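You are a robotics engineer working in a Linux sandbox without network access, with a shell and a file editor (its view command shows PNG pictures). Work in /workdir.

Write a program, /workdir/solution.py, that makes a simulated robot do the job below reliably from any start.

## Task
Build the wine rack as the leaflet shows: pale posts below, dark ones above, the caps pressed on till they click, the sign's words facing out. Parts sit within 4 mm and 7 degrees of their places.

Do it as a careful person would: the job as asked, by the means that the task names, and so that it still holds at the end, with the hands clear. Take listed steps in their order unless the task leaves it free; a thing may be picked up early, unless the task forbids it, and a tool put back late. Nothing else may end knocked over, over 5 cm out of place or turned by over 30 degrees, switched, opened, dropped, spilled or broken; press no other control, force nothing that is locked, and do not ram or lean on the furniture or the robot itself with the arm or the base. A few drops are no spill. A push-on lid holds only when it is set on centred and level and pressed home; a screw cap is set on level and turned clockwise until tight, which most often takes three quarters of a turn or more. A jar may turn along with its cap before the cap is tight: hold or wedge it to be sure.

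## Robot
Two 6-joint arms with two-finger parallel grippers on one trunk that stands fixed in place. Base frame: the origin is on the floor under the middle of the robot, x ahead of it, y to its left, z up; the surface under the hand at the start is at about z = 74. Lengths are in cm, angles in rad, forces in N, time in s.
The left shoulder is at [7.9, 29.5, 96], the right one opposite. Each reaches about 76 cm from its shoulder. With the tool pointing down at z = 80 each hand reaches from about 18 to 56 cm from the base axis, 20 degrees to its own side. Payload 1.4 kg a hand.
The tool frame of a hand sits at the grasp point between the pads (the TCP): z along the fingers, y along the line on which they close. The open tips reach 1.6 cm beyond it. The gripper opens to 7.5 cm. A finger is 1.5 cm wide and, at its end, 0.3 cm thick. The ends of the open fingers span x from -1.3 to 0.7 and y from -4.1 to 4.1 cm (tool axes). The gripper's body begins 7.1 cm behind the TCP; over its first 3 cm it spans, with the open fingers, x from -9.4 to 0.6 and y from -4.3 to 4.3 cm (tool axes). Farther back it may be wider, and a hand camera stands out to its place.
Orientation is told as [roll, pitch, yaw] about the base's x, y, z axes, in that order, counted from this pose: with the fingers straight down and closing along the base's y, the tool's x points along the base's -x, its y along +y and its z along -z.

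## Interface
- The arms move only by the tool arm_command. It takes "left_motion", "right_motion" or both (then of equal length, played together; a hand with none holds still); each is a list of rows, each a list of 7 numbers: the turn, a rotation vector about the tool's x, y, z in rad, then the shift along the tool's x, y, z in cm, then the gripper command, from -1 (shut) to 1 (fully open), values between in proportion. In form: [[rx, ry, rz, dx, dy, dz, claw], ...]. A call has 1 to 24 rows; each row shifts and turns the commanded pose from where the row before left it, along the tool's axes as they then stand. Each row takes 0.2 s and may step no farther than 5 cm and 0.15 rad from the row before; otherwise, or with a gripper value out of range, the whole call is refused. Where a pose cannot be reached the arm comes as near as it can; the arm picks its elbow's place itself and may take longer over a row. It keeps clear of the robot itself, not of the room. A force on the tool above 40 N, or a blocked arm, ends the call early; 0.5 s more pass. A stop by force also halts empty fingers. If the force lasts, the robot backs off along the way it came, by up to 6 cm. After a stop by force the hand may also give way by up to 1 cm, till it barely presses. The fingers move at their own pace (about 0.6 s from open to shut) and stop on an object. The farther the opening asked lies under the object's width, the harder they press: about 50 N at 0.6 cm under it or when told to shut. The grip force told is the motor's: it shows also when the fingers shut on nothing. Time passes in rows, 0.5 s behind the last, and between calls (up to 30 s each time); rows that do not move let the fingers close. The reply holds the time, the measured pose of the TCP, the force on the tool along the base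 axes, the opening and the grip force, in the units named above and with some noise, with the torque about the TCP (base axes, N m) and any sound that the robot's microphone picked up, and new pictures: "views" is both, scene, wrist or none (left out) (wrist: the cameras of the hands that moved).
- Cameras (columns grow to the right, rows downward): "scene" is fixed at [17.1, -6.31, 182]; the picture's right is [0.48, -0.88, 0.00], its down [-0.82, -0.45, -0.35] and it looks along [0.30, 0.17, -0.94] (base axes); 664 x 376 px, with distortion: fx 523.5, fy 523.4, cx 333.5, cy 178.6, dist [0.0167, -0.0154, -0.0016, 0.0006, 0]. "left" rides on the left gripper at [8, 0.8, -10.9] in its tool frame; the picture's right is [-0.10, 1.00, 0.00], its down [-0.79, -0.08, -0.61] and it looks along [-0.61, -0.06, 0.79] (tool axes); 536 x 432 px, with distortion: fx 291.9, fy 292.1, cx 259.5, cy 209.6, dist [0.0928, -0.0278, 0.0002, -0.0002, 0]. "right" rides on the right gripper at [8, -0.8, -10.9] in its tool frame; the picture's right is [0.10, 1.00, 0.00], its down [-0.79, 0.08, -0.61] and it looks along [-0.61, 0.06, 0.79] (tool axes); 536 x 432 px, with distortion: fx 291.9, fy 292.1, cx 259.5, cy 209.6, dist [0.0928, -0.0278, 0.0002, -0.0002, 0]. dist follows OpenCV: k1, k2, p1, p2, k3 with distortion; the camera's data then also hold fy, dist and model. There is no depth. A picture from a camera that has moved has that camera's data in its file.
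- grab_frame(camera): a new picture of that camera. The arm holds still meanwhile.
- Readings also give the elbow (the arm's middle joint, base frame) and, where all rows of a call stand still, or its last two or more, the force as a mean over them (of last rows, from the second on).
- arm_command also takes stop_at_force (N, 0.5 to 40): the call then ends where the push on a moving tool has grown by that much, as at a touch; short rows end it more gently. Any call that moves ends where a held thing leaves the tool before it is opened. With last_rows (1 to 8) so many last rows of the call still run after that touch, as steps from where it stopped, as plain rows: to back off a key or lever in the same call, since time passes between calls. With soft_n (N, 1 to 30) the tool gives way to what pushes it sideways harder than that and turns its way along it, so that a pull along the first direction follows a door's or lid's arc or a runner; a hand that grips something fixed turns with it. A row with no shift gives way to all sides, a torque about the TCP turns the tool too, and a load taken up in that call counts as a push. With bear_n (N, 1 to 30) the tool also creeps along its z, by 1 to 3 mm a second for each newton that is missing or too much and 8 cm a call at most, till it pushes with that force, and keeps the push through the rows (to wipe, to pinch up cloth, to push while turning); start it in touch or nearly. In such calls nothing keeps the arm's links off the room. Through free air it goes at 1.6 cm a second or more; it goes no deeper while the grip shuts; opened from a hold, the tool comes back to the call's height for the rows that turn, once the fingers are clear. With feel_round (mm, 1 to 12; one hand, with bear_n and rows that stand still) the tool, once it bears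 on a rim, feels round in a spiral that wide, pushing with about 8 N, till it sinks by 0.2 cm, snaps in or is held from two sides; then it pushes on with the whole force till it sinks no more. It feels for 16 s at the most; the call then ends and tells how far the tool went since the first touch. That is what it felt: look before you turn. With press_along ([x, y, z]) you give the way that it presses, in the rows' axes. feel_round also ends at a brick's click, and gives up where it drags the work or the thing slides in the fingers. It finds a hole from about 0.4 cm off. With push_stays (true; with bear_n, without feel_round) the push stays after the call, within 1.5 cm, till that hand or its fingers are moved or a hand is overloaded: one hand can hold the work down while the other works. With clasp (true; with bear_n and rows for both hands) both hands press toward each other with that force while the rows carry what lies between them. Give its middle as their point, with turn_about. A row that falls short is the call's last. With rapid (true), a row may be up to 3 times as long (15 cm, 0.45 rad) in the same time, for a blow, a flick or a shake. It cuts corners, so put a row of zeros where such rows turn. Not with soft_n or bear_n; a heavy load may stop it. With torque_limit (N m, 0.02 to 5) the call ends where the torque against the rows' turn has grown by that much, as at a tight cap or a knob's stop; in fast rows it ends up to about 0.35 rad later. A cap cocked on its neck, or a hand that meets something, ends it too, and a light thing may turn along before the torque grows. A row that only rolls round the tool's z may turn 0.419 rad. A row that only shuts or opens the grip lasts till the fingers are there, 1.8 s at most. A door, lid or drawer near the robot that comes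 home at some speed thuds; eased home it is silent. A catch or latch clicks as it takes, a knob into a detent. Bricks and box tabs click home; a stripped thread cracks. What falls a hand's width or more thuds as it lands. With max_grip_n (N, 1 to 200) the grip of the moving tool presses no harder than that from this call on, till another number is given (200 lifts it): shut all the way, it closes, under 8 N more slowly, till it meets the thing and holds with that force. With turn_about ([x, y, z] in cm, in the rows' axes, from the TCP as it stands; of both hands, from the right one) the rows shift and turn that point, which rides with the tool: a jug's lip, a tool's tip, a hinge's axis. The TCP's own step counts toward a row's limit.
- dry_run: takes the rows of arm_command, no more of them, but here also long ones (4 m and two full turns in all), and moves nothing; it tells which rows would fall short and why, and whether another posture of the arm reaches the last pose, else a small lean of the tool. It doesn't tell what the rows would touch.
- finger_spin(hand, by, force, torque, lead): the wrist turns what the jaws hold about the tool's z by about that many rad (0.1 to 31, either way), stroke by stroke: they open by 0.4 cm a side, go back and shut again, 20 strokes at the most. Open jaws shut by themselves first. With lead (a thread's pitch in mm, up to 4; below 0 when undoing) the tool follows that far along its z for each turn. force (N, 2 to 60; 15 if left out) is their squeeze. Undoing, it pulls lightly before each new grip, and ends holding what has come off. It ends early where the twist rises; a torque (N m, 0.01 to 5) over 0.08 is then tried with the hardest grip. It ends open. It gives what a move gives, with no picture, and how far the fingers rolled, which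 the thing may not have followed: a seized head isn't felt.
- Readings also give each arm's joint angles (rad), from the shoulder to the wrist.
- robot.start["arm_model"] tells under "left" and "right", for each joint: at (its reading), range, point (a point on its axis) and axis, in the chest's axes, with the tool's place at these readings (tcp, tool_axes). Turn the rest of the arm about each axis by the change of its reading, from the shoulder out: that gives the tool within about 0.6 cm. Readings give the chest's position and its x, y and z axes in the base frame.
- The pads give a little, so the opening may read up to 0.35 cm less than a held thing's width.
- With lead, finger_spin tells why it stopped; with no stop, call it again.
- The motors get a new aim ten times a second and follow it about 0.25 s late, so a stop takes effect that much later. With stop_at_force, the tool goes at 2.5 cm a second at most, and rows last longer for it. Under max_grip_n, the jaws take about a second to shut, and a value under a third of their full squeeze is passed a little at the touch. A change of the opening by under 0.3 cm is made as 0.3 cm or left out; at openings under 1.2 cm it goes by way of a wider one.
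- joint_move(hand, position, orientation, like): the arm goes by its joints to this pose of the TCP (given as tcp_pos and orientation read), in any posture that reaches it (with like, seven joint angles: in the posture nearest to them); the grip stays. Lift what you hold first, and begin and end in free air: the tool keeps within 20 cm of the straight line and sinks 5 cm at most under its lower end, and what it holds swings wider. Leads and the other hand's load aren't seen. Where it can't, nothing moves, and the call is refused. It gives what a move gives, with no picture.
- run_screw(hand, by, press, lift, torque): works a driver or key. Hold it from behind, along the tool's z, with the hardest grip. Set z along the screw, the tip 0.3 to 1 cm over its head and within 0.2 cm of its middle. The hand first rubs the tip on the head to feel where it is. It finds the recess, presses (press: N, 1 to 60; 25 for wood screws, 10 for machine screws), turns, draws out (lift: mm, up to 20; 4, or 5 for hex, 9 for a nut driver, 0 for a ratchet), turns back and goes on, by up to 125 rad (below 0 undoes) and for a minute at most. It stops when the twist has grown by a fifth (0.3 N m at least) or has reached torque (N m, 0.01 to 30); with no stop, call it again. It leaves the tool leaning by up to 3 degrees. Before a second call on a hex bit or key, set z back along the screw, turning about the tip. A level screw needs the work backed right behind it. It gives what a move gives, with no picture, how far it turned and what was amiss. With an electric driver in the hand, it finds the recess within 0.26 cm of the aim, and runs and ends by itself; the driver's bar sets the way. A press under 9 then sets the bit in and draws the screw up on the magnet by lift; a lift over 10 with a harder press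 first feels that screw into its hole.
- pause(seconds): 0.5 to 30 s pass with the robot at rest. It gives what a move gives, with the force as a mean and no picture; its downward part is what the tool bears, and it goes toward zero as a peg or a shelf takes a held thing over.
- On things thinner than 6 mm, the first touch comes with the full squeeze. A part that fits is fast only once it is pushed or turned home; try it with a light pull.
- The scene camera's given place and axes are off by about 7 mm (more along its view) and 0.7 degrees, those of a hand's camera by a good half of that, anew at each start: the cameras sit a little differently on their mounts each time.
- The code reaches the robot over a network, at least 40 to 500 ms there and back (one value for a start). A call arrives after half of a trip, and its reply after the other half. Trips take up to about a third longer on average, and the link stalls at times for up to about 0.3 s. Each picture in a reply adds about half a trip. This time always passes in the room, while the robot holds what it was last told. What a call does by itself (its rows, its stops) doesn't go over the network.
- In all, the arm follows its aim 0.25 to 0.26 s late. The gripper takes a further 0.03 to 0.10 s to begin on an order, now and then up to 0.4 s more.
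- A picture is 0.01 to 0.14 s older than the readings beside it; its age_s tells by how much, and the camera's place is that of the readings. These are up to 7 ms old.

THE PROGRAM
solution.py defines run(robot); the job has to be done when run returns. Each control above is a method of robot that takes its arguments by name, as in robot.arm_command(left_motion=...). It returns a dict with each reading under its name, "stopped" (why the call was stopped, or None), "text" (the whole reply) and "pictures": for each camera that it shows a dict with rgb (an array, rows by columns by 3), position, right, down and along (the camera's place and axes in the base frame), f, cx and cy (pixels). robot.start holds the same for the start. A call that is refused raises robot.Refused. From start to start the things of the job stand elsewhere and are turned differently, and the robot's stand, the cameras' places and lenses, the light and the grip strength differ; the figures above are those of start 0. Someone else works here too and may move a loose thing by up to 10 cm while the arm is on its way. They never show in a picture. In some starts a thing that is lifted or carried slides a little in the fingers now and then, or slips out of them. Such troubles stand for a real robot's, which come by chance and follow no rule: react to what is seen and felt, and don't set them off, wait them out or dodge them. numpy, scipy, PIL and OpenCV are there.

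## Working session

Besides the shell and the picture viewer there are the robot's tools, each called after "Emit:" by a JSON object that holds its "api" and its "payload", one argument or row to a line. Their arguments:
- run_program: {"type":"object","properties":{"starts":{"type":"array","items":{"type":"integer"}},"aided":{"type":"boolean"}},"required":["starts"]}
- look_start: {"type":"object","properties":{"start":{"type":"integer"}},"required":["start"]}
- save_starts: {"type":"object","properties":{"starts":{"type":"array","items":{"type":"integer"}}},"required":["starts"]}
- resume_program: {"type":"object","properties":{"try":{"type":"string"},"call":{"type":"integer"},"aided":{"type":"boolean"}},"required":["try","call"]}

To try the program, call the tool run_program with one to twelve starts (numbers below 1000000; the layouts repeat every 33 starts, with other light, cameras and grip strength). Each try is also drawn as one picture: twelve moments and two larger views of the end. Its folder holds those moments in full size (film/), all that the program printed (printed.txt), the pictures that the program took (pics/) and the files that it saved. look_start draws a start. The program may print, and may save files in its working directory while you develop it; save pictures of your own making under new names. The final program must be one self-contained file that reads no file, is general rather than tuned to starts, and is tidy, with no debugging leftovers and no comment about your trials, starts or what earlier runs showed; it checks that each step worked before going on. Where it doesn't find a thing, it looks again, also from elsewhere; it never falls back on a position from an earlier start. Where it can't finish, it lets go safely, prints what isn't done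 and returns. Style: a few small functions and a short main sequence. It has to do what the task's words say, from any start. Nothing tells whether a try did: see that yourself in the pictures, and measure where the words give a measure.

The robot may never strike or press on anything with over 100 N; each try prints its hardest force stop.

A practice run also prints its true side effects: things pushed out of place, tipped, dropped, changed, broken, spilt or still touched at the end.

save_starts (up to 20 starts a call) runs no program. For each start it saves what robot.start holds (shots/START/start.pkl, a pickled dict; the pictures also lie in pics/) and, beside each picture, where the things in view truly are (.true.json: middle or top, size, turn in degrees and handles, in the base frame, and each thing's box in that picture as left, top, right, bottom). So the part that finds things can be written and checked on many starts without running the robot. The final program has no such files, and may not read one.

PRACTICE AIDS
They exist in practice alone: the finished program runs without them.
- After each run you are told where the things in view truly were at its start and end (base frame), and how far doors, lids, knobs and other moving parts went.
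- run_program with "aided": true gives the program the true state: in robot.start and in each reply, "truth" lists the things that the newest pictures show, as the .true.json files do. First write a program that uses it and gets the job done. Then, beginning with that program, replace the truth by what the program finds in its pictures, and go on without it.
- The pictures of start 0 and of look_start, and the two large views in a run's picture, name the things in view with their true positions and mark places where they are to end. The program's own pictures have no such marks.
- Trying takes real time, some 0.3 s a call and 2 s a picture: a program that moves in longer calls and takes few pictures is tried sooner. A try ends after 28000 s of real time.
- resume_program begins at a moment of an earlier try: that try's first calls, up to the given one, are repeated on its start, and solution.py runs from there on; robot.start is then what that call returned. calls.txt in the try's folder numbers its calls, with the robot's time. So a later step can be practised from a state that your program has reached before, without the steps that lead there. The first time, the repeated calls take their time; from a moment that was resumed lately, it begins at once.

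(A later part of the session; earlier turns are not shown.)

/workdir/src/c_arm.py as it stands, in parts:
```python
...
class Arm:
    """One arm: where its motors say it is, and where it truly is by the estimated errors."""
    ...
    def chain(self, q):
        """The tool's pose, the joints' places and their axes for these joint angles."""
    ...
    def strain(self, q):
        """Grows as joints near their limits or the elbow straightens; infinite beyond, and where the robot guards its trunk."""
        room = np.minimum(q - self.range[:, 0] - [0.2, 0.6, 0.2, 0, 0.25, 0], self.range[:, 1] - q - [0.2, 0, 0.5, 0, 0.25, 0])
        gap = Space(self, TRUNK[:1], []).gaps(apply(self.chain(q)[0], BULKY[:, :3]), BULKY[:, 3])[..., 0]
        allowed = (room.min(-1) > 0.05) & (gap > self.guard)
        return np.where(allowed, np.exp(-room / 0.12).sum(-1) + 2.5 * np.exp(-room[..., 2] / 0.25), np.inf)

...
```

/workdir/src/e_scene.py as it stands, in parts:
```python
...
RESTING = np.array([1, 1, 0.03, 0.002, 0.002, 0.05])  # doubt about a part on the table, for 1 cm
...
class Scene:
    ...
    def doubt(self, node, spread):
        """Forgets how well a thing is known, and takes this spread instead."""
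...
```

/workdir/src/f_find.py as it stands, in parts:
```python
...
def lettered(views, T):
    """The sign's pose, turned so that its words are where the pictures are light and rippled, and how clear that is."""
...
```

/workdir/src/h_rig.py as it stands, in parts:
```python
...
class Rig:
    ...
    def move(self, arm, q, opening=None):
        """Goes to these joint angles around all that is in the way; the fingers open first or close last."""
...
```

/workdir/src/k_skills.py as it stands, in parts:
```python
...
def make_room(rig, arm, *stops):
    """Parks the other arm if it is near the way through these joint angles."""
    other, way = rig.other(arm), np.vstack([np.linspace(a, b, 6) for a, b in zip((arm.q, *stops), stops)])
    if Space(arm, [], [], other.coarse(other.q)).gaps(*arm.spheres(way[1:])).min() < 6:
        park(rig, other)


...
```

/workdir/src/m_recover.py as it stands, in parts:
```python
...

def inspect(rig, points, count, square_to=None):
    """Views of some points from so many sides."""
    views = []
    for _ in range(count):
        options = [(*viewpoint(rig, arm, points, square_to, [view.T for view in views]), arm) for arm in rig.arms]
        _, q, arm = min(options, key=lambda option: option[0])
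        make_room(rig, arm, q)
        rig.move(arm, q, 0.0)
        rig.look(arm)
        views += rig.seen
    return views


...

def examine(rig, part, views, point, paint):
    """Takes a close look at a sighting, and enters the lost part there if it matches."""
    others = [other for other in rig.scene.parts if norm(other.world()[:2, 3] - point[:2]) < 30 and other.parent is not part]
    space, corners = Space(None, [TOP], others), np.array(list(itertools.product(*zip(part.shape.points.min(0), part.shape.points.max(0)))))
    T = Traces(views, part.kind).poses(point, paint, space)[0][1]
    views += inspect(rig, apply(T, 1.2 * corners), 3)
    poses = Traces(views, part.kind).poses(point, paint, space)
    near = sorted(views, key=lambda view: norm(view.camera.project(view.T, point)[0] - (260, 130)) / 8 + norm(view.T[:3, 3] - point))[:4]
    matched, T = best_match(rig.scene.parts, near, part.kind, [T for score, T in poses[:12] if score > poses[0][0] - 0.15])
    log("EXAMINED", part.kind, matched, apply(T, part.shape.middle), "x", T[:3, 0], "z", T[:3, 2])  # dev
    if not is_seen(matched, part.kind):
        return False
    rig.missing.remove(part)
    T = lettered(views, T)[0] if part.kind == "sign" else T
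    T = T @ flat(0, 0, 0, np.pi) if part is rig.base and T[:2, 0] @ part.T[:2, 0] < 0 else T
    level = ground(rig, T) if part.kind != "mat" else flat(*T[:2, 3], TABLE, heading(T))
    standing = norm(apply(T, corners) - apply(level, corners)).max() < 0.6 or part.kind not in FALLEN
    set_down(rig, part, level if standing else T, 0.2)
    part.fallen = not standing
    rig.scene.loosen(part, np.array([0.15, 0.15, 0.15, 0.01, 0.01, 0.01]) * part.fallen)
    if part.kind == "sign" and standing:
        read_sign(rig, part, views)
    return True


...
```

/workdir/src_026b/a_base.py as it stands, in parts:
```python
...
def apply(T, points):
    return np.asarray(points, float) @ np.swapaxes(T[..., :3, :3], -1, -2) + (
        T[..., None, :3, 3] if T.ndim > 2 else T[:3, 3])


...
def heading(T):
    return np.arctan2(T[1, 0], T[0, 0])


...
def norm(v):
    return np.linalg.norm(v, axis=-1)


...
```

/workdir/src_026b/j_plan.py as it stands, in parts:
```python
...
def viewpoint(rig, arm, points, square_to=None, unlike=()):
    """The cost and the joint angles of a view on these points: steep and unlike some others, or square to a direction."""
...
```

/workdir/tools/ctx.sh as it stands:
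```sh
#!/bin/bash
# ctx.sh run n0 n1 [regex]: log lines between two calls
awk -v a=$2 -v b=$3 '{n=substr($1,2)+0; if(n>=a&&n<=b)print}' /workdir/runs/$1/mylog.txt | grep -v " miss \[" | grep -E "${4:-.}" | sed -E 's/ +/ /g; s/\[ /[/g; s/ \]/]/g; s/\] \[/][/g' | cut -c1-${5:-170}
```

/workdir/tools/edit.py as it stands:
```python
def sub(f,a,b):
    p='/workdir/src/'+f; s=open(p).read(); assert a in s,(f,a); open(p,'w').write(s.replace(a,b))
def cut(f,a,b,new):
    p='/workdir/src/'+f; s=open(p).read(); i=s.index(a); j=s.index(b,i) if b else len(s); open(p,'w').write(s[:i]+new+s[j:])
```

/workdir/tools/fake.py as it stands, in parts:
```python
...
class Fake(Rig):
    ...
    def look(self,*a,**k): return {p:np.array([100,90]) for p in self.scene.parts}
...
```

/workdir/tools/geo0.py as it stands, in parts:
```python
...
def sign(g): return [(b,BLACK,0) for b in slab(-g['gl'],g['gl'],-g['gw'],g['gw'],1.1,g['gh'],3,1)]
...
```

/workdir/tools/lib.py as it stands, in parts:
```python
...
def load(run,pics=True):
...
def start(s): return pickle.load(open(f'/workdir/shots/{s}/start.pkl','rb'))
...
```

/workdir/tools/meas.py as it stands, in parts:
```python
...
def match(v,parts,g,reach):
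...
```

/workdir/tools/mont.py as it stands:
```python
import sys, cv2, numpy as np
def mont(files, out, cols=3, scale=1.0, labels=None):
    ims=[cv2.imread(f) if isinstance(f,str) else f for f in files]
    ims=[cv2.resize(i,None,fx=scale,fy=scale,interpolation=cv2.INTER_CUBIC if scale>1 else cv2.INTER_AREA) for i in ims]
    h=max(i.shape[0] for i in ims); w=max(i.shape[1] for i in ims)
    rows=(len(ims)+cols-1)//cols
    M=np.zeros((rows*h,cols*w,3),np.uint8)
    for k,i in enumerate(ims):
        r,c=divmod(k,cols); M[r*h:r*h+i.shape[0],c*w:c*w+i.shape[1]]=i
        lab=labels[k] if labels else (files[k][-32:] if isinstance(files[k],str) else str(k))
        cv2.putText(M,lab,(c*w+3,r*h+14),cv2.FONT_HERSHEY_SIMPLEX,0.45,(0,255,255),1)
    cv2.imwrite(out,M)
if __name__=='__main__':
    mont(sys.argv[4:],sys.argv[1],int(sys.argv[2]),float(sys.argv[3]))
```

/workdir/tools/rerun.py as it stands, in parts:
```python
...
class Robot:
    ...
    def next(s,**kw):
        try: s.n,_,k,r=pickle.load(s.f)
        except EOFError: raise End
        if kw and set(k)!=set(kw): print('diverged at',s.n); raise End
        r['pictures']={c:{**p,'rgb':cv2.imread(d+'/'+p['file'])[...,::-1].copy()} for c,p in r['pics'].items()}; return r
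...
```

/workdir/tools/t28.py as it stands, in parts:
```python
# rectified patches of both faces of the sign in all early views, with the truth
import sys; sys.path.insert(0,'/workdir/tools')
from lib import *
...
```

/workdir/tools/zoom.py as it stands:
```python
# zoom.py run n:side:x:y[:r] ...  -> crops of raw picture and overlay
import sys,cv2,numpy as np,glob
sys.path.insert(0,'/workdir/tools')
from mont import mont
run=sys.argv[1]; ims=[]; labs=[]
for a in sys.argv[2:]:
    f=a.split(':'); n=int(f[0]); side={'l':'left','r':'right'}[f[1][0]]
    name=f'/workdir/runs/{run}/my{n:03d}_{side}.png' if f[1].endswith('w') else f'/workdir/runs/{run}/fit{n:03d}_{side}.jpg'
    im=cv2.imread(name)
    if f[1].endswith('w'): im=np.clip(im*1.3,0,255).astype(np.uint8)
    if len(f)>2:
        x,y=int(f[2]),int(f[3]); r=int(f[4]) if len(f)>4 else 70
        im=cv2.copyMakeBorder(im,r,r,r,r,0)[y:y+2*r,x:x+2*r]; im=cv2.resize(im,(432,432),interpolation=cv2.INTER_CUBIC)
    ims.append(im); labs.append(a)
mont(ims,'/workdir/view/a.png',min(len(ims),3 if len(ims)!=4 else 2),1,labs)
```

```bash
cd /workdir && cat > /tmp/e.py <<'E'
import sys; sys.path.insert(0,'/workdir/tools')
from edit import *
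cut('m_recover.py','def inspect(','def examine(','''def views_around(rig, points, square_to=None):
    """Views of some points, each from another side."""
    eyes = []
    while True:
        _, q, arm = min(((*viewpoint(rig, arm, points, square_to, eyes), arm) for arm in rig.arms), key=lambda option: option[0])
        make_room(rig, arm, q)
        rig.move(arm, q, 0.0)
        rig.look(arm)
        eyes.append(rig.seen[0].T)
        yield rig.seen[0]


def inspect(rig, points, count):
    return list(itertools.islice(views_around(rig, points), count))


def read_sign(rig, sign, views):
    """Makes out which way the sign's words face, if need be by looks at its sides."""
    sides = views_around(rig, apply(sign.T, sign.shape.middles), heading(sign.T))
    for needed in (1.0, 0.8, 0.6, 0.4):
        if lettered(views, sign.T)[1] < needed:
            views = views + [next(sides)]
    sign.T = lettered(views, sign.T)[0]
    rig.scene.doubt(sign, 0.2 * RESTING)


''')
E
python3 /tmp/e.py; cat tools/edit.py; sed -n 1,36p src/m_recover.py | tail -12; tools/ctx.sh 029_start45 440 456; sed -n '450,454p' runs/029_start45/calls.txt | cut -c1-200
```

```text
def sub(f,a,b):
    p='/workdir/src/'+f; s=open(p).read(); assert a in s,(f,a); open(p,'w').write(s.replace(a,b))
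def cut(f,a,b,new):
    p='/workdir/src/'+f; s=open(p).read(); i=s.index(a); j=s.index(b,i) if b else len(s); open(p,'w').write(s[:i]+new+s[j:])
    for needed in (1.0, 0.8, 0.6, 0.4):
        if lettered(views, sign.T)[1] < needed:
            views = views + [next(sides)]
    sign.T = lettered(views, sign.T)[0]
    rig.scene.doubt(sign, 0.2 * RESTING)


def examine(rig, part, views, point, paint):
    """Takes a close look at a sighting, and enters the lost part there if it matches."""
    others = [other for other in rig.scene.parts if norm(other.world()[:2, 3] - point[:2]) < 30 and other.parent is not part]
    space, corners = Space(None, [TOP], others), np.array(list(itertools.product(*zip(part.shape.points.min(0), part.shape.points.max(0)))))
    T = Traces(views, part.kind).poses(point, paint, space)[0][1]
[441 923s] hover [[0.02 0.03 1.77][0.02 0.01 1.88]]
[442 925s] PROBE rail 0 [[-0.08 -0.04 0.17][-0.08 -0.21 0.11]][0. 0.]
[444 930s] push 3 [0.5 -0.9 -0.2] 
[445 931s] SEATED? [[-0.04 -0.1 0.17][-0.04 -0.13 0.21]] share 0.86 grip [0.03 0. 0.31 -0. -0. -0.01]
[447 935s] checkpoint
[447 935s] CARRY rail [63.31 41.71 74.] to [31.2 23. 74.] left grasp 5 way 2 cost 3.32 2.71
[447 935s] move left 3 [63.17 36.21 80.8]
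[451 947s] TROUBLE stopped in row 5 (left hand): the force on the tool passed its limit at 40 N (the readings are from after the stop); the commanded pose is now the meas
[454 951s] move right 1 [24.92 -33.87 102.05]
[456 956s] aligned right [0.27 0.31 -0.33 -0.31 -0.35 -0.16]
[456 956s] move left 1 [25.39 34.18 102.29]
450 945.0 s arm_command
451 947.2 s arm_command
452 948.4 s arm_command
453 949.7 s arm_command
454 951.3 s arm_command
```

```bash
cd /workdir && cat src/c_arm.py src/g_space.py; python3 - <<'E'
import sys; sys.path.insert(0,'/workdir/tools')
from lib import *
L=load('029_start45',False)
for d in L[447:455]:
    print(d['n'],d['time'],d['left_tcp_pos'],d['left_joint angles'],d['left_wrist_force'],d['left_elbow'],len(d['kw'].get('left_motion',[])))
print(L[451]['text'][:700])
E
```

```text
# ---------------------------------------------------------------- the arms

JOINTS = [0, 1, 3, 4, 5, 6]
# What is unknown of an arm: joint offsets, their drift with posture, sag under gravity, its stand.
OFFSET, DRIFT, SAG, STAND = (slice(6 * i, 6 * i + 6) for i in range(4))
ARM_DOUBT = np.r_[[0.04] * 6, np.radians([0.12, 0.12, 0.12, 0.15, 0.15, 0.15]),
                  0, 0.02, 0.02, 0.02, 0.02, 0, [0.7] * 3, [0.02] * 3]
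STIFFNESS = np.array([80, 80, 80, 11, 11, 10]) * 100.0  # N cm for each rad that a joint trails its command
FRICTION = np.radians([0.3, 0.62, 0.62, 0.48, 0.47, 0.42])  # how far a joint trails before it moves
FINGERTIP = np.array([0.64, 0, 1.6])
FINGER = np.array([(1.6, -0.7, 0.3), (-5.2, -8.2, 2.35), (-7.2, -9.4, 2.7)])  # z, the back edge's x, thickness


def gripper_pieces(gap):
    finger = np.array([(x, y + gap / 2, z) for z, back, thick in FINGER for x in (back, 0.65) for y in (0, thick)])
    return [finger, finger * [1, -1, 1]] + slab(-9.4, 0.6, -4.3, 4.3, -10.1, -6.3)


def finger_spheres():
    """Spheres (x, y, z, radius) that fill a shut finger."""
    for z in (1.15, 0.2, -1.0, -2.4, -4.0, -5.8):
        back, thick = (np.interp(-z, -FINGER[:, 0], FINGER[:, i]) for i in (1, 2))
        radius = max(0.45, thick / 2 + 0.1)
        for x in np.linspace(back + radius, 0.65 - radius, int((0.65 - back) / (1.7 * radius)) + 1):
            yield x, thick / 2, z, radius


FINGER_SPHERES = np.array(list(finger_spheres()))
HAND_SPHERES = np.array([(x, y, -8.6, 2.0) for x in (-7.6, -4.4, -1.2) for y in (-2.6, 0, 2.6)]
                        + [(-4.4, 0, -12.5, 3.6), (1, 0, -13, 1), (3.5, 0, -13, 1), (6, 0, -13, 1), (9.1, 0, -12.3, 2.6)])


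def hand_spheres(gap):
    fingers = FINGER_SPHERES + [0, gap / 2, 0, 0]
    return np.vstack([fingers, fingers * [1, -1, 1, 1], HAND_SPHERES])


BULKY = hand_spheres(4.0)[hand_spheres(4.0)[:, 3] > 1.2]


class Arm:
    """One arm: where its motors say it is, and where it truly is by the estimated errors."""

    def __init__(self, side, start):
        model = start["arm_model"][side]
        self.side, self.parent = side, None
        self.chest = shift(*start["chest position"])
        self.axes = unit(np.array(model["axis"], float)[JOINTS])
        self.pivots = apply(self.chest, np.array(model["point"])[JOINTS])
        self.rest, self.range = np.array(model["at"])[JOINTS], np.array(model["range"])[JOINTS]
        self.tool = self.chest @ pose(model["tcp"], Rot.from_matrix(np.array(model["tool_axes"]).T).as_rotvec())
        self.screws = np.zeros((6, 4, 4))
        for screw, axis, pivot in zip(self.screws, self.axes, self.pivots):
            screw[:3] = np.c_[skew(axis), np.cross(pivot, axis)]
        self.errors = np.zeros(len(ARM_DOUBT))
        self.read(start)
        self.aim, self.opening, self.load, self.astray = self.q, self.gap, None, False
        self.bias, self.sense, self.guard = np.zeros(6), np.zeros(6), 0.8
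        self.parked = self.solve(pointing((25, 34 * np.sign(self.pivots[0, 1]), 102), 0, 0.15))[0]
        self.grip, self.camera = Frame(np.eye(4), self), Camera(self, start["pictures"][side])

    def read(self, reply):
        T = shift(*reply[self.side + "_tcp_pos"])
        T[:3, :3] = Rot.from_euler("xyz", reply[self.side + "_orientation"]).as_matrix()
        self.reading = T @ DOWN
        self.q = self.solve(self.reading, np.array(reply[self.side + "_joint angles"])[JOINTS], true=False)[0]
        self.gap = reply[self.side + "_finger_gap"]
        self.force = np.array(reply[self.side + "_wrist_force"])

    def chain(self, q):
        """The tool's pose, the joints' places and their axes for these joint angles."""
        a = (q - self.rest)[..., None, None]
        links = np.eye(4) + np.sin(a) * self.screws + (1 - np.cos(a)) * (self.screws @ self.screws)
        for i in range(1, 6):
            links[..., i, :, :] = links[..., i - 1, :, :] @ links[..., i, :, :]
        R = links[..., :3, :3]
        places = (R @ self.pivots[..., None])[..., 0] + links[..., :3, 3]
        return links[..., 5, :, :] @ self.tool, places, (R @ self.axes[..., None])[..., 0]

    def weights(self, q):
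        """How much of the arm's weight bears on each joint, about 1 at most."""
        T, places, axes = self.chain(q)
        levers = (T[..., None, :3, 3] + 2 * places[..., 5:, :]) / 3 - places
        return (levers[..., 0] * axes[..., 1] - levers[..., 1] * axes[..., 0]) / [1, 35, 30, 12, 12, 1]

    def true_chain(self, q):
        e = self.errors
        T, places, axes = self.chain(q + e[OFFSET] + e[DRIFT] + e[SAG] * self.weights(q))
        stand = self.chest @ pose(*np.split(e[STAND], 2)) @ inv(self.chest)
        return stand @ T, apply(stand, places), axes @ stand[:3, :3].T

    def world(self):
        return self.true_chain(self.q)[0]

    def spheres(self, q, gap=None, limbs_only=False):
        """Middles and radii of spheres that fill the arm and the hand."""
        T, places, _ = self.true_chain(q)
        hand = HAND_SPHERES[-5:] if limbs_only else hand_spheres(self.gap if gap is None else gap)
        limbs = [places[..., i, :] * (1 - t) + places[..., i + 1, :] * t for i in (1, 2) for t in np.arange(6) / 6]
        limbs = np.stack(limbs[2:] + [places[..., i, :] for i in (3, 4, 5)], -2)
        return np.concatenate([apply(T, hand[:, :3]), limbs], -2), np.r_[hand[:, 3], [4.5] * 11, 4, 4]

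    def coarse(self, q):
        """Fewer and wider spheres, for the arm as an obstacle."""
        return [(point, max(radius, 1.2) + (1.5 if radius > 3.9 else 1.0))
                for i, (point, radius) in enumerate(zip(*self.spheres(q))) if radius > 1.9 or i % 3 == 0]

    def strain(self, q):
        """Grows as joints near their limits or the elbow straightens; infinite beyond, and where the robot guards its trunk."""
        room = np.minimum(q - self.range[:, 0] - [0.2, 0.6, 0.2, 0, 0.25, 0], self.range[:, 1] - q - [0.2, 0, 0.5, 0, 0.25, 0])
        gap = Space(self, TRUNK[:1], []).gaps(apply(self.chain(q)[0], BULKY[:, :3]), BULKY[:, 3])[..., 0]
        allowed = (room.min(-1) > 0.05) & (gap > self.guard)
        return np.where(allowed, np.exp(-room / 0.12).sum(-1) + 2.5 * np.exp(-room[..., 2] / 0.25), np.inf)

    def yielding(self, q, force):
        """By how much the commands must lead the joints for the tool to push with this force."""
        T, places, axes = self.true_chain(q)
        return np.cross(axes, T[..., None, :3, 3] - places) @ force / STIFFNESS

    def slopes(self):
        """How the tool moves with each of the errors."""
        _, places, axes = self.true_chain(self.q)
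        joints = np.c_[np.cross(places, axes), axes].T
        return np.c_[joints, joints, joints * self.weights(self.q), adjoint(self.chest)]

    def state(self):
        return self.errors

    def restore(self, errors, step):
        self.errors = errors + step

    def solve(self, T, q=None, true=True):
        """Joint angles that bring the tool to a pose (or to each of several), and whether they do."""
        if q is None:
            q = self.guess(T)
        q = np.broadcast_to(q, T.shape[:-2] + (6,))
        slack = 0.03 if true else -0.1
        for _ in range(30):
            now, places, axes = self.true_chain(q) if true else self.chain(q)
            turn = rotation_vector(T[..., :3, :3] @ np.swapaxes(now[..., :3, :3], -1, -2))
            miss = np.concatenate([T[..., :3, 3] - now[..., :3, 3], 20 * turn], -1)
            if norm(miss).max() < 2e-3:
                break
            J = np.concatenate([np.cross(axes, now[..., None, :3, 3] - places), 20 * axes], -1)
            step = np.linalg.solve(J @ np.swapaxes(J, -1, -2) + 0.5 * np.eye(6), J @ miss[..., None])[..., 0]
            step /= np.maximum(1, np.abs(step).max(-1, keepdims=True) / 0.4)
            q = np.clip(q + step, self.range[:, 0] + slack, self.range[:, 1] - slack)
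        return q, norm(miss) < 0.02

    def reach(self, poses):
        """Joint angles for poses close by."""
        q, reached = self.solve(np.array(poses), self.q)
        if not reached[-1]:
            raise Trouble(f"a place is out of the {self.side} arm's reach")
        return q

    def guess(self, T):
        """The upright posture, swung toward a pose and rolled as it is."""
        def angles(T):
            out = T[..., :3, 3] - 15 * T[..., :3, 2] - self.pivots[0]
            swing = np.arctan2(out[..., 1], out[..., 0])
            return swing, wrap(np.arctan2(-T[..., 0, 1], T[..., 1, 1]) - swing)
        (swing, roll), (swing0, roll0) = angles(T), angles(self.tool)
        q = np.broadcast_to(self.rest, T.shape[:-2] + (6,)).copy()
        q[..., 0] += (swing - swing0) * self.axes[0, 2]
        q[..., 5] += (roll - roll0) * np.sign(self.axes[5, 2])
        return np.clip(q, *self.range.T)

    def led(self, path):
        """The commands for these joint angles: each joint is led by as much as its friction holds it back."""
        commands, last = [], self.q
        for q in path:
            moved = np.abs(q - last) > 0.002
            self.sense, last = np.where(moved, np.sign(q - last), self.sense), np.where(moved, q, last)
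            commands.append(q + self.bias + FRICTION * self.sense)
        return commands

    def rows(self, path):
        """arm_command rows that lead through these joint angles, and the angles at each row's end."""
        stops = [self.aim]
        for q in path:
            poses = self.chain(np.linspace(stops[-1], q, 9))[0]
            steps = twist(inv(poses[:-1]) @ poses[1:])
            count = max(norm(steps[:, :3]).max() / 0.56, norm(steps[:, 3:]).max() / 0.0175, np.abs(q - stops[-1]).max() / 0.15)
            stops += list(np.linspace(stops[-1], q, int(count) + 2)[1:])
        poses = self.chain(np.array(stops))[0]
        steps = twist(inv(poses[:-1]) @ poses[1:])
        return [[*map(float, s[3:]), *map(float, s[:3]), self.opening / 3.75 - 1] for s in steps], stops[1:]
# ---------------------------------------------------------------- keeping clear of things


def block(x, y, z, radius=0.0):
    """A box with these ranges and rounded edges: its pose, its half sizes without the rounding, the radius."""
    ranges = np.array([x, y, z], float)
    return shift(*ranges.mean(1)), np.ptp(ranges, axis=1) / 2 - radius, radius


def rod(radius, z, x=0.0, y=0.0):
    return block((x - radius, x + radius), (y - radius, y + radius), z, 0.7 * radius)


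CORNERS = list(itertools.product((-SPAN, SPAN), ROWS))
SOLIDS = {"base": [block((-16, 16), (-9.85, 9.85), (0, BOARD)), block((-4, 4), (SLOT - 0.75, SLOT + 0.75), (0, RIM))]
          + [rod(0.4, (0, BOARD + DOWEL), x, y) for x, y in CORNERS],
          "rail": [block((-15.6, 15.6), (-1.1, 1.1), (0, RAIL))],
          "pale post": [rod(1.1, (0, POST)), rod(0.4, (POST, POST + DOWEL))],
          "dark post": [rod(1.1, (0, POST)), rod(0.4, (POST, POST + DOWEL))],
          "cap": [rod(1.1, (0, CAP))],
          "sign": [block((-3.5, 3.5), (-0.3, 0.3), (0, 4.2))],
          "stand": [block((-4.5, 4.5), (-2.05, 2.05), (0, 0.4)), block((-3.75, 3.75), (-0.9, 0.9), (0, 1.45))],
          "mat": [block((-10.4, 10.4), (-9, 9), (0, MAT))]}
TRUNK = [block((-12, 15.8), (-42, 42), (60, 91)), block((-14, 3), (-12, 12), (60, 190))]
TOP = block((0, 200), (-200, 200), (0, TABLE))


def room(edges):
    """The table, the wall beside it and the space in which the leaflet leans."""
    front, right, _ = edges
    place, half, _ = block((0, 20), (right + 37, right + 93), (0, 32))
    leaflet = pose((front + 42, 0, TABLE), (0, 0.35, 0)) @ place, half, 0.0
    return [TOP, block((0, 200), (-200, right - 2), (0, 200)), leaflet]


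def filling(kind):
    """Spheres (x, y, z, radius) that fill a part."""
    spheres = []
    for T, half, radius in SOLIDS[kind]:
        size = max(0.6, half.min() + radius)
        ends = np.maximum(half + radius - size, 0)
        for point in itertools.product(*(np.linspace(-e, e, int(e / size + 1.5)) for e in ends)):
            spheres.append((*apply(T, point), 1.15 * size))
    return np.array(spheres)


class Space:
    """What stands in the way of an arm."""

    def __init__(self, arm, fixed, parts, spheres=()):
        self.arm = arm
        self.solids = fixed + [(shift(*point), np.zeros(3), radius) for point, radius in spheres]
        self.solids += [(part.world() @ T, half, radius) for part in parts for T, half, radius in SOLIDS[part.kind]]

    def gaps(self, points, radii=0.0):
        """For each set of spheres, the distance from every solid."""
        cloud, gaps = np.ascontiguousarray(points.reshape(-1, 3).T), []
        for T, half, radius in self.solids:
            over = np.abs(T[:3, :3].T @ cloud - (T[:3, 3] @ T[:3, :3])[:, None]) - half[:, None]
            gap = np.sqrt((np.maximum(over, 0) ** 2).sum(0)) + np.minimum(over.max(0), 0)
            gaps.append((gap.reshape(points.shape[:-1]) - radii).min(-1) - radius)
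        return np.stack(gaps, -1)

    def body(self, q):
        """The spheres of the arm and of what it holds."""
        points, radii = self.arm.spheres(q, None if self.arm.load else self.arm.opening)
        load = self.arm.load
        if load is not None:
            spheres = filling(load.kind)
            held = apply(self.arm.true_chain(q)[0] @ load.parent.T @ load.T, spheres[:, :3])
            points, radii = np.concatenate([points, held], -2), np.r_[radii, spheres[:, 3]]
        return points, radii

    def route(self, goal, margin=2.5, count=120):
        """Joint angles through which the arm gets to the goal; near its ends the way may be as tight as they are."""
        arm, rng = self.arm, np.random.default_rng(count)
        ends = np.array([arm.q, goal])
        end_points, end_gaps = self.body(ends)[0], self.gaps(*self.body(ends))

        def free(q):
            points, radii = self.body(q)
            away = norm(points[:, None] - end_points).max(-1)
            needed = np.minimum(margin, (end_gaps - 0.25 + 0.12 * away[..., None]).min(1))
            return (self.gaps(points, radii) > needed).all(1) & (np.isfinite(arm.strain(q)) | (away.min(1) < 10))

        def passable(a, b):
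            sweep = norm(np.diff(self.body(np.linspace(a, b, 5))[0], axis=0)).max(1).sum()
            return free(np.linspace(a, b, int(sweep / 1.5) + 3)).all()
        if passable(*ends):
            return [goal]
        T = arm.true_chain(ends)[0]
        lifts = [shift(0, 0, up) @ T @ shift(z=-back) for up in (0, 4, 9, 15, 22) for back in (0, 5, 10)]
        nodes = [arm.solve(np.array(lifts[1:]), ends)[0].reshape(-1, 6), [arm.parked]]
        for spread in (0.15, 0.3, 0.6):
            along = rng.uniform(-0.25, 1.25, (count, 1)).clip(0, 1)
            nodes.append(arm.q + along * (goal - arm.q) + rng.normal(0, spread, (count, 6)))
        nodes = np.vstack(nodes)
        nodes = np.vstack([ends, nodes[free(nodes)]])
        costs, passed = norm((nodes[:, None] - nodes) * [1, 1, 0.8, 0.6, 0.5, 0.4]) ** 1.15 + 0.1, set()
        for _ in range(3 * count):
            total, before = dijkstra(costs, indices=1, return_predecessors=True)
            if not np.isfinite(total[0]):
                break
            way = [0]
            while way[-1] != 1:
                way.append(before[way[-1]])
            for a, b in zip(way, way[1:]):
                if (a, b) not in passed and not passable(nodes[a], nodes[b]):
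                    costs[a, b] = costs[b, a] = np.inf
                    costs[[a, b]] *= 1.05
                    costs[:, [a, b]] *= 1.05
                    break
                passed.add((a, b))
            else:
                return list(nodes[way[1:]])
        if margin > 1.3:
            return self.route(goal, margin - 0.7, 2 * count)
        raise Trouble(f"the {arm.side} arm finds no free way")
447 935.2 [31.54, -0.17, 105.68] [0.948, 0.253, 0.0, 1.26, 1.237, 1.963, 0.915] [1.1, 0.0, -0.9] [11.02, 23.01, 121.59] 7
448 942.9 [63.71, 36.58, 82.22] [-0.108, 1.246, 0.0, 0.499, 1.155, 1.845, 1.574] [-5.0, -0.3, 0.0] [32.89, 32.89, 104.39] 22
449 944.1 [63.87, 36.61, 82.55] [-0.108, 1.246, 0.0, 0.485, 1.161, 1.845, 1.576] [-5.1, 0.1, -0.4] [32.89, 32.89, 104.39] 2
450 945.0 [63.87, 36.61, 82.56] [-0.108, 1.246, 0.0, 0.485, 1.161, 1.845, 1.576] [-4.7, 0.2, -0.1] [32.89, 32.89, 104.39] 1
451 947.2 [61.87, 36.4, 78.66] [-0.108, 1.302, 0.0, 0.51, 1.187, 1.848, 1.581] [6.2, 0.0, 1.0] [33.32, 33.0, 103.01] 5
452 948.4 [63.18, 36.55, 81.37] [-0.108, 1.283, 0.0, 0.454, 1.201, 1.85, 1.583] [3.3, 0.1, -0.1] [33.09, 32.9, 103.5] 1
453 949.7 [62.59, 36.52, 80.03] [-0.108, 1.283, 0.0, 0.497, 1.182, 1.85, 1.583] [4.9, 1.4, -0.9] [33.2, 33.0, 103.51] 2
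454 951.3 [62.89, 35.76, 85.36] [-0.093, 1.215, 0.0, 0.431, 1.272, 1.857, 1.607] [-8.3, -0.2, -0.5] [32.61, 32.49, 105.19] 4
time: 947.2
left_tcp_pos: [61.87, 36.4, 78.66]
left_orientation: [-0.152, -0.274, 1.729]
left_wrist_force: [6.2, 0.0, 1.0]
left_moment: [0.02, 0.02, 0.01]
left_finger_gap: 3.85
left_gripper_force: 0.1
left_joint angles: [-0.108, 1.302, 0.0, 0.51, 1.187, 1.848, 1.581]
left_elbow: [33.32, 33.0, 103.01]
right_tcp_pos: [33.03, -18.7, 109.52]
right_orientation: [0.035, -1.047, 1.27]
right_wrist_force: [0.0, -0.5, 0.1]
right_moment: [-0.02, -0.02, -0.02]
right_finger_gap: 0.0
right_gripper_force: 36.8
right_joint angles: [-0.023, -0.195, 0.0, 1.742, 1.21, 0.569, -1.1]
right_elbow: [2.9, -29.9, 121.9]
left joints allow a turn about the tool's z of: [0.0, -0.349]
chest position: [-0.0, -0.01, 96.0]
```

```bash
cd /workdir && python3 - <<'E'
import sys; sys.path.insert(0,'/workdir/tools')
from lib import *
L=load('029_start45',False)
print(L[451]['text'][700:]); print(L[451]['stopped'])
print(np.array(L[451]['kw']['left_motion']))
E
awk '{n=substr($1,2)+0; if(n>=447&&n<=470)print}' runs/029_start45/mylog.txt | sed -E 's/ +/ /g' | cut -c1-220;  python3 tools/zoom.py 029_start45 450:l
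```

```text
chest axes: [[1.0, 0.0, 0.0], [0.0, 1.0, 0.0], [0.0, 0.0, 1.0]]
stops so far: 1, the hardest at 40 N
stopped in row 5 (left hand): the force on the tool passed its limit at 40 N (the readings are from after the stop); the commanded pose is now the measured one
stopped in row 5 (left hand): the force on the tool passed its limit at 40 N (the readings are from after the stop); the commanded pose is now the measured one
[[ 0.01  0.    0.    0.36 -0.5  -0.34  0.01]
 [-0.01  0.    0.    0.22  0.18  0.37  0.01]
 [-0.01  0.    0.    0.22  0.26  0.36  0.01]
 [ 0.01 -0.    0.   -0.58 -0.31  0.97  0.01]
 [ 0.    0.    0.    0.    0.    0.    0.01]]
[447 935s] l 6 miss [ 0.13 -0.05 0.37] [ 0.1 -0.64 0.24 -0.68 0.56 0.16] [ 1 -1 -1 1 1 1] [ 1.1 0. -0.9]
[447 935s] checkpoint
[447 935s] CARRY rail [63.31 41.71 74. ] to [31.2 23. 74. ] left grasp 5 way 2 cost 3.32 2.71
[447 935s] move left 3 [63.17 36.21 80.8 ]
[451 947s] TROUBLE stopped in row 5 (left hand): the force on the tool passed its limit at 40 N (the readings are from after the stop); the commanded pose is now the measured one
[454 951s] l 3 miss [0.56 0.18 2.15] [-0.03 -4.29 4.06 -2.58 0.31 0.39] [ 1 1 -1 1 1 1] [-8.3 -0.2 -0.5]
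[454 951s] move right 1 [ 24.92 -33.87 102.05]
[456 956s] aligned right [ 0.27 0.31 -0.33 -0.31 -0.35 -0.16]
[456 956s] move left 1 [ 25.39 34.18 102.29]
[458 961s] aligned left [-0.2 -0.54 -1.27 -0. 0.06 -0.05]
[459 962s] CARRY rail [63.88 41.62 74. ] to [31.2 23. 74. ] left grasp 5 way 4 cost 3.84 2.71
[459 962s] move left 1 [63.04 36.05 80.86]
[462 971s] l 2 miss [-0.01 0.17 -0.27] [-0.07 0.15 0.37 -0.56 0.35 0.22] [ 1 -1 1 -1 1 -1] [-0. -0.43 -1.28 0.56 -0.07 0.13]
[464 974s] l 2 miss [0.61 0.05 1.37] [-0.08 -1.16 -0.53 -0.06 -0.31 -0.05] [-1 1 -1 -1 -1 -1] [ 0.07 0.61 -0.81 0.61 0.2 0.18]
[465 975s] l 2 miss [0.12 0.15 0.13] [-0.09 0.02 -0.3 0.08 0.18 0.17] [-1 1 -1 -1 1 -1] [ 0.15 0.59 -0.54 0.54 0.04 0.02]
[466 977s] l 3 miss [ 0.15 -0.09 0.03] [ 0.12 0.36 -0.79 0.44 0.04 0.06] [-1 1 -1 -1 -1 -1] [ 0.2 0. -0.1]
[467 978s] gripped rail 2.13 [ 0.11 -0.12 -0.03 -0. 0. 0.01]
[468 980s] l 3 miss [-0.55 -0.14 -1.52] [-0.02 2.24 -1.41 1.52 -0.31 -0.27] [-1 -1 -1 1 -1 -1] [ 0.16 -0.98 0.45 -0.52 0.26 0.21]
[468 980s] move left 3 [33.34 26.7 79.29]
```

View /workdir/view/a.png

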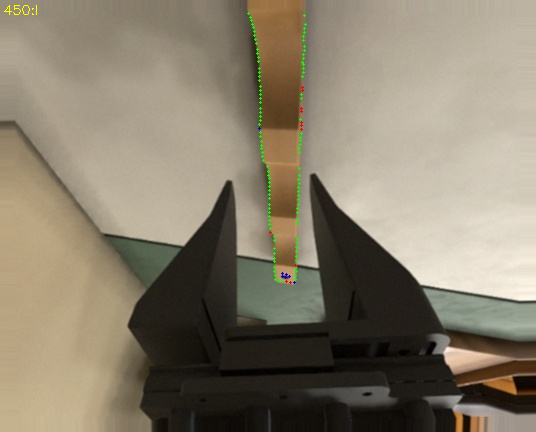

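```bash
cd /workdir && cat > tools/t32.py <<'E'
import sys,re; sys.path.insert(0,'/workdir/tools')
from lib import *
S=start(0); a=Arm('left',S); print(a.range.T)
q=np.tile(a.rest,(9,1)); q[:,2]=np.linspace(0,.8,9); P=a.chain(q)[1]; print(norm(P[:,3]-P[:,1]), a.strain(q))
rows=[]
for run in sorted(glob.glob('/workdir/runs/02[5-9]*')):
    run=os.path.basename(run)
    try: L={d['n']:d for d in load(run,False)}
    except Exception: continue
    for line in open(f'/workdir/runs/{run}/mylog.txt'):
        m=re.match(r'\[(\d+) \d+s\]\s+([lr]) (\d+) miss \[([^\]]*)\]',line)
        if m and int(m[1]) in L:
            d=L[int(m[1])]; side={'l':'left','r':'right'}[m[2]]; miss=np.array(m[4].split(),float)
            rows.append((d[side+'_joint angles'][3],norm(miss),miss[2]))
    for d in L.values():
        if d.get('stopped') : print(run,d['n'],d['stopped'][:60],d['left_joint angles'][3],d['right_joint angles'][3])
R=np.array(rows)
for lo in (0,.45,.5,.55,.6,.7,.8,1,1.3,1.7):
    pass
E=[0,.45,.5,.55,.6,.7,.8,1,1.3,1.7,3]
for lo,hi in zip(E,E[1:]):
    s=R[(R[:,0]>=lo)&(R[:,0]<hi)]
    if len(s): print(lo,len(s),np.percentile(s[:,1],[50,90,100]),np.percentile(s[:,2],[0,5,95,100]))
E
python3 tools/t32.py
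```

```text
[[-2.58 -1.54  0.03 -1.54  0.03 -2.06]
 [ 3.02  2.06  3.05  1.54  3.11  2.06]]
[51.25 51.49 51.61 51.6  51.46 51.19 50.79 50.26 49.61] [ inf  inf  inf 2.78 1.81 1.24 0.9  0.68 0.54]
025_start0 110 stopped in row 4 (left hand): the held thing left the tool;  2.192 1.874
025_start0 382 stopped in row 8 (right hand): the held thing left the tool; 1.878 1.077
025_start4 325 stopped in row 6 (right hand): the held thing left the tool; 1.974 1.196
026_start17 27 stopped in row 13 (left hand): the held thing left the tool; 1.185 1.871
026_start17 175 stopped in row 8 (right hand): the held thing left the tool; 1.873 1.281
028_start35 433 stopped in row 4 (left hand): the held thing left the tool;  1.82 1.264
028_start49 373 stopped in row 4 (right hand): the held thing left the tool; 1.871 0.572
028_start49 504 stopped in row 5 (left hand): the held thing left the tool;  1.606 1.559
029_start41 363 stopped in row 5 (left hand): the held thing left the tool;  1.018 1.876
029_start44 455 stopped in row 13 (left hand): the arm was blocked; the comm 1.906 1.866
029_start45 451 stopped in row 5 (left hand): the force on the tool passed i 0.51 1.742
029_start49 193 stopped in row 6 (right hand): the held thing left the tool; 1.861 1.223
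0 15 [0.48 1.76 2.23] [-1.54 -0.8   1.86  2.15]
0.45 8 [0.29 1.19 1.25] [-1.01 -1.01  0.25  0.34]
0.5 6 [0.46 0.92 1.21] [-1.11 -0.99  0.44  0.54]
0.55 16 [0.57 1.12 1.66] [-1.61 -1.21  0.41  0.43]
0.6 75 [0.43 1.39 2.63] [-1.39 -1.01  1.45  2.33]
0.7 100 [0.39 1.06 1.85] [-1.56 -1.11  0.81  1.23]
0.8 484 [0.31 0.78 2.06] [-1.84 -0.94  0.6   1.2 ]
1 1397 [0.25 0.62 1.83] [-1.67 -0.53  0.54  1.37]
1.3 2752 [0.2  0.49 1.58] [-1.27 -0.34  0.52  1.49]
1.7 1451 [0.18 0.4  1.73] [-0.97 -0.24  0.36  1.62]
```

```bash
cd /workdir && python3 - <<'E'
import sys; sys.path.insert(0,'/workdir/tools')
from edit import *
sub('c_arm.py',"np.exp(-room / 0.12).sum(-1) + 2.5","np.exp(-room / 0.12) @ [1, 1, 16, 1, 1, 1] + 2.5")
E
tools/ctx.sh 029_start44 446 462; echo; tools/ctx.sh 029_start38 455 506 'CARRY|PROBE|TROUBLE|viewp|look:|hover' 150 | awk 'NR<14 || /PROBE|TROUBLE/'
```

```text
[446 932s] move left 3 [59.86 44.46 80.96]
[450 942s] TROUBLE the fingers do not get around the rail
[453 946s] move right 1 [24.89 -34.39 102.28]
[454 948s] move left 1 [26.7 33.95 102.64]
[455 952s] CARRY rail [60.91 48.69 73.99] to [28.6 31. 74.] left grasp 8 way 12 cost 4.54 2.91
[455 952s] move left 1 [59.48 44.47 81.02]
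[457 957s] aligned left [0.26 -0.64 -0.65 0.31 -0.11 0.54]
[459 960s] refit [-179, 233]

[455 1073s] look: change [[0. 0.09 0.24][0.07 0.09 -0.45]] share 0.70 grip [-0.42 0. -0.16 0. 0.15 -0.]
[457 1077s] look: change [[-0.05 -0.02 -0.01][-0.01 -0.03 -0.09]] share 0.61 grip [-0.43 0.01 -0.14 0. 0.15 -0.]
[459 1082s] hover [[0.04 -0.01 1.65][0.01 -0. 1.74]]
[460 1084s] PROBE rail 5 [[0.42 0.19 1.29][0.42 0.19 1.1]][-0.11 0.17]
[461 1086s] look: change [[0. 0.07 0.2][0.1 0.07 -0.43]] share 0.68 grip [-0.45 0.01 -0.15 0. 0.18 -0.]
[464 1092s] look: change [[-0.06 0. -0.01][-0.05 0. -0.07]] share 0.59 grip [-0.46 0.01 -0.15 0. 0.18 -0.]
[468 1100s] hover [[0.15 -0.04 1.64][0.14 -0.04 1.56]]
[469 1103s] PROBE rail 6 [[0.36 0.14 1.23][0.36 0.14 1.21]][0.21 -0.06]
[470 1104s] look: change [[-0.03 0.07 0.28][0.07 0.07 -0.59]] share 0.61 grip [-0.51 0.01 -0.15 0. 0.21 -0.]
[474 1112s] look: change [[-0.05 0. -0.04][0.01 -0. -0.19]] share 0.50 grip [-0.52 0.02 -0.1 0. 0.22 -0.]
[476 1116s] look: change [[-0.02 -0.02 -0.02][-0.04 -0.01 0.01]] share 0.50 grip [-0.52 0.02 -0.11 0. 0.21 -0.]
[479 1123s] hover [[-0. 0.02 1.75][0.07 0.01 1.75]]
[480 1126s] PROBE rail 7 [[0.3 0.08 1.28][0.45 0.06 1.46]][-0.21 -0.11]
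[488 1142s] PROBE rail 8 [[0.34 0.05 1.15][0.41 0.04 1.17]][0.09 0.24]
[503 1174s] PROBE rail 9 [[0.2 0.04 1.24][0.33 0.02 1.53]][0.1 -0.25]
[503 1174s] TROUBLE the rail does not go on
```

```bash
cd /workdir && awk '{n=substr($1,2)+0; if(n>=446&&n<=458)print}' runs/029_start44/mylog.txt | sed -E 's/ +/ /g' | cut -c1-200; python3 - <<'E'
import sys; sys.path.insert(0,'/workdir/tools')
from lib import *
L=load('029_start44',False)
for d in L[447:458]:
    print(d['n'],d['call'],d['time'],d['left_tcp_pos'],d['left_joint angles'],d['left_wrist_force'],len(d['kw'].get('left_motion',[])),d['stopped'])
E
tools/ctx.sh 029_start38 400 680 'CARRY|PROBE|TROUBLE|viewp|SEATED|DELIVER|ASIDE|gripped' 130
```

```text
[446 932s] move left 3 [59.86 44.46 80.96]
[449 940s] l 3 miss [-0.07 0.07 0.09] [-0.1 -1.54 2.94 -1.68 -0.03 -0.44] [ 1 1 1 -1 1 1] [-0.08 1.46 -1.72 1.57 -0.34 -0.09]
[450 942s] l 3 miss [-0.86 -0.13 -1.54] [-0.03 3.03 -3.02 2.64 -0.02 -0.01] [ 1 1 -1 -1 1 1] [3.8 0.6 0.7]
[450 942s] TROUBLE the fingers do not get around the rail
[453 946s] l 6 miss [-0.6 0.01 -1. ] [-0.06 1.88 -1.78 1.98 0.2 -0.25] [-1 -1 -1 1 1 -1] [-0.7 -0.6 -1.4]
[453 946s] move right 1 [ 24.89 -34.39 102.28]
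[454 948s] move left 1 [ 26.7 33.95 102.64]
[455 952s] CARRY rail [60.91 48.69 73.99] to [28.6 31. 74. ] left grasp 8 way 12 cost 4.54 2.91
[455 952s] move left 1 [59.48 44.47 81.02]
[457 957s] aligned left [ 0.26 -0.64 -0.65 0.31 -0.11 0.54]
447 arm_command 937.6 [57.95, 45.38, 81.5] [-0.202, 1.218, 0.0, 0.581, 1.286, 1.585, -1.724] [1.2, -0.5, 0.6] 23 None
448 arm_command 938.5 [57.94, 45.38, 81.49] [-0.202, 1.218, 0.0, 0.581, 1.286, 1.585, -1.724] [0.9, 0.3, 1.5] 1 None
449 arm_command 940.3 [58.41, 45.08, 79.37] [-0.194, 1.269, 0.0, 0.565, 1.255, 1.592, -1.717] [-2.6, 0.2, 0.2] 4 None
450 arm_command 941.9 [58.06, 44.88, 74.69] [-0.192, 1.422, 0.0, 0.438, 1.279, 1.592, -1.709] [3.8, 0.6, 0.7] 4 None
451 arm_command 942.9 [58.17, 44.95, 74.87] [-0.192, 1.435, 0.0, 0.407, 1.299, 1.592, -1.71] [4.2, 1.0, 1.5] 1 None
452 arm_command 944.3 [59.43, 45.13, 75.69] [-0.192, 1.393, 0.0, 0.463, 1.222, 1.59, -1.714] [-1.2, -0.3, 3.1] 2 None
453 arm_command 946.4 [57.81, 45.1, 81.17] [-0.195, 1.276, 0.0, 0.48, 1.358, 1.592, -1.721] [-0.7, -0.6, -1.4] 7 None
454 arm_command 947.8 [57.84, 45.11, 81.47] [-0.195, 1.255, 0.0, 0.51, 1.342, 1.593, -1.719] [-0.1, 0.1, -0.1] 0 None
455 arm_command 951.7 [24.37, 33.59, 100.68] [-0.178, -0.225, 0.0, 1.906, 1.381, 1.541, -0.178] [-0.4, 0.0, -2.4] 13 stopped in row 13 (left hand): the arm was blocked; the commanded pose is now the measured one
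456 arm_command 956.4 [58.44, 45.0, 81.55] [-0.201, 1.026, 0.0, 0.969, 0.963, 1.564, -1.712] [-5.1, -0.9, -0.5] 13 None
457 joint_move 957.4 [57.97, 45.19, 80.3] [-0.204, 1.019, 0.0, 1.033, 0.908, 1.567, -1.716] [3.7, 0.6, 0.9] 0 None
[404 968s] gripped rail 2.14 [0.07 -0.24 0.1 0.01 -0. -0.]
[406 975s] viewpoint right 6.73 [45. 25.] 36.00 1.00
[418 1000s] PROBE rail 0 [[-0.02 0.39 1.17][0.11 0.37 1.14]][0. 0.]
[426 1016s] PROBE rail 1 [[0.19 0.21 1.29][0.13 0.22 1.31]][0.06 -0.07]
[439 1043s] PROBE rail 2 [[0.1 0.3 1.22][0.05 0.3 1.3]][-0.13 0.01]
[445 1054s] PROBE rail 3 [[0.32 0.37 1.2][0.58 0.35 0.82]][0.12 0.09]
[454 1072s] PROBE rail 4 [[0.31 0.22 1.25][0.37 0.21 1.33]][-0.03 -0.18]
[460 1084s] PROBE rail 5 [[0.42 0.19 1.29][0.42 0.19 1.1]][-0.11 0.17]
[469 1103s] PROBE rail 6 [[0.36 0.14 1.23][0.36 0.14 1.21]][0.21 -0.06]
[480 1126s] PROBE rail 7 [[0.3 0.08 1.28][0.45 0.06 1.46]][-0.21 -0.11]
[488 1142s] PROBE rail 8 [[0.34 0.05 1.15][0.41 0.04 1.17]][0.09 0.24]
[503 1174s] PROBE rail 9 [[0.2 0.04 1.24][0.33 0.02 1.53]][0.1 -0.25]
[503 1174s] TROUBLE the rail does not go on
[506 1180s] DELIVER rail left 0.34
[507 1182s] viewpoint right 6.76 [45. 25.] 36.00 1.00
[515 1200s] PROBE rail 0 [[0.39 -0.06 1.27][0.58 -0.08 1.56]][0. 0.]
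[526 1223s] PROBE rail 1 [[0.35 -0.05 1.23][0.42 -0.06 1.54]][0.06 -0.07]
[542 1256s] PROBE rail 2 [[0.39 -0.11 1.13][0.39 -0.11 1.52]][-0.13 0.01]
[551 1274s] PROBE rail 3 [[0.33 -0.07 1.27][0.42 -0.08 1.68]][0.12 0.09]
[564 1306s] PROBE rail 4 [[0.67 -0.13 1.2][0.8 -0.15 1.4]][-0.03 -0.18]
[579 1342s] PROBE rail 5 [[0.46 -0.13 1.31][0.55 -0.14 1.6]][-0.11 0.17]
[589 1363s] PROBE rail 6 [[0.33 -0.03 1.08][0.63 -0.07 1.38]][0.21 -0.06]
[600 1390s] PROBE rail 7 [[0.47 -0.19 1.31][0.5 -0.19 1.58]][-0.21 -0.11]
[609 1411s] PROBE rail 8 [[0.7 -0.16 1.51][0.73 -0.16 1.91]][0.09 0.24]
[624 1447s] PROBE rail 9 [[0.67 -0.18 1.56][0.79 -0.2 1.88]][0.1 -0.25]
[624 1447s] TROUBLE the rail does not go on
[627 1453s] ASIDE rail [49.1 27.] tilt 0.00 [0. 0. 1.]
[634 1470s] viewpoint left 5.60 [-90. 37.] 22.00 0.56
[634 1470s] viewpoint right 7.40 [90. 12.] 53.00 1.00
[637 1475s] viewpoint left 7.24 [-15. 65.] 22.00 0.44
[637 1475s] viewpoint right 7.33 [90. 12.] 53.00 1.00
[639 1482s] viewpoint left 2.70 [15. 65.] 29.00 1.00
[639 1482s] viewpoint right 7.60 [45. 37.] 53.00 0.88
[641 1488s] viewpoint left 6.42 [15. 50.] 29.00 1.00
[641 1488s] viewpoint right 8.91 [45. 37.] 53.00 0.88
[643 1492s] viewpoint left 7.73 [105. 50.] 22.00 0.50
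[643 1492s] viewpoint right 11.24 [45. 37.] 53.00 0.88
[645 1498s] CARRY rail [46.59 35.27 74.] to [30.29 6.04 96.2] left grasp 5 way 9 cost 1.45 0.39
[651 1516s] gripped rail 2.14 [0.09 0.01 -0.19 -0. -0. 0.]
[653 1524s] viewpoint right 6.88 [45. 25.] 36.00 1.00
[663 1545s] PROBE rail 0 [[-0.06 -0.01 -0.02][-0.04 -0.02 0.02]][0. 0.]
[666 1551s] SEATED? [[-0.11 0.09 0.14][-0.03 0.08 0.17]] share 0.93 grip [-0.11 0. 0.17 0. 0.01 0.]
[668 1556s] CARRY cap [22.51 -19.33 74.] to [44.04 18.44 99.02] left grasp 2 way 17 cost 1.52 1.73
[675 1572s] gripped cap 2.06 [-0.32 -0.13 -0.08 -0. -0.01 -0.]
[678 1582s] viewpoint right 4.22 [75. 12.] 29.00 1.00
```

```bash
cd /workdir && tools/ctx.sh 029_start38 396 428 . 170; ls runs/029_start38/fit4[012]*; python3 tools/zoom.py 029_start38 $(ls runs/029_start38/fit41* | head -4 | sed -E 's/.*fit([0-9]+)_(.).*/\1:\2/')
```

```text
[396 953s] move left 2 [53.31 27.58 80.63]
[399 960s] refit [217, 266]
[404 968s] gripped rail 2.14 [0.07 -0.24 0.1 0.01 -0. -0.]
[405 970s] move left 3 [30.82 10.3 104.87]
[406 975s] viewpoint right 6.73 [45. 25.] 36.00 1.00
[406 975s] move right 1 [20.05 -11.02 114.58]
[409 982s] look: change [[0. -0.23 0.08][-0.11 -0.22 -0.02]] share 0.68 grip [-0.32 0. -0.08 0.01 0. 0.]
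[413 990s] look: change [[-0. 0. -0.05][-0. 0. -0.07]] share 0.69 grip [-0.34 -0. -0.07 0.01 0. 0.]
[417 998s] hover [[-0.02 0. 1.85][0.03 -0. 1.8]]
[418 1000s] PROBE rail 0 [[-0.02 0.39 1.17][0.11 0.37 1.14]][0. 0.]
[419 1002s] look: change [[-0.04 0.11 0.33][0.08 0.11 -0.68]] share 0.72 grip [-0.35 -0. -0.09 0.01 0.04 0.]
[421 1005s] look: change [[-0.05 -0.01 -0.03][-0.06 -0.01 -0.07]] share 0.66 grip [-0.35 -0. -0.09 0.01 0.04 0.]
[425 1014s] hover [[0.14 -0.07 1.68][0.02 -0.05 1.66]]
[426 1016s] PROBE rail 1 [[0.19 0.21 1.29][0.13 0.22 1.31]][0.06 -0.07]
[427 1017s] look: change [[0. 0.12 0.19][0.14 0.12 -0.46]] share 0.71 grip [-0.36 -0. -0.1 0.01 0.06 0.]
runs/029_start38/fit401_left.jpg
runs/029_start38/fit409_left.jpg
runs/029_start38/fit409_right.jpg
runs/029_start38/fit413_left.jpg
runs/029_start38/fit413_right.jpg
runs/029_start38/fit419_left.jpg
runs/029_start38/fit419_right.jpg
runs/029_start38/fit421_left.jpg
runs/029_start38/fit421_right.jpg
runs/029_start38/fit427_left.jpg
runs/029_start38/fit427_right.jpg
runs/029_start38/fit429_left.jpg
runs/029_start38/fit429_right.jpg
```

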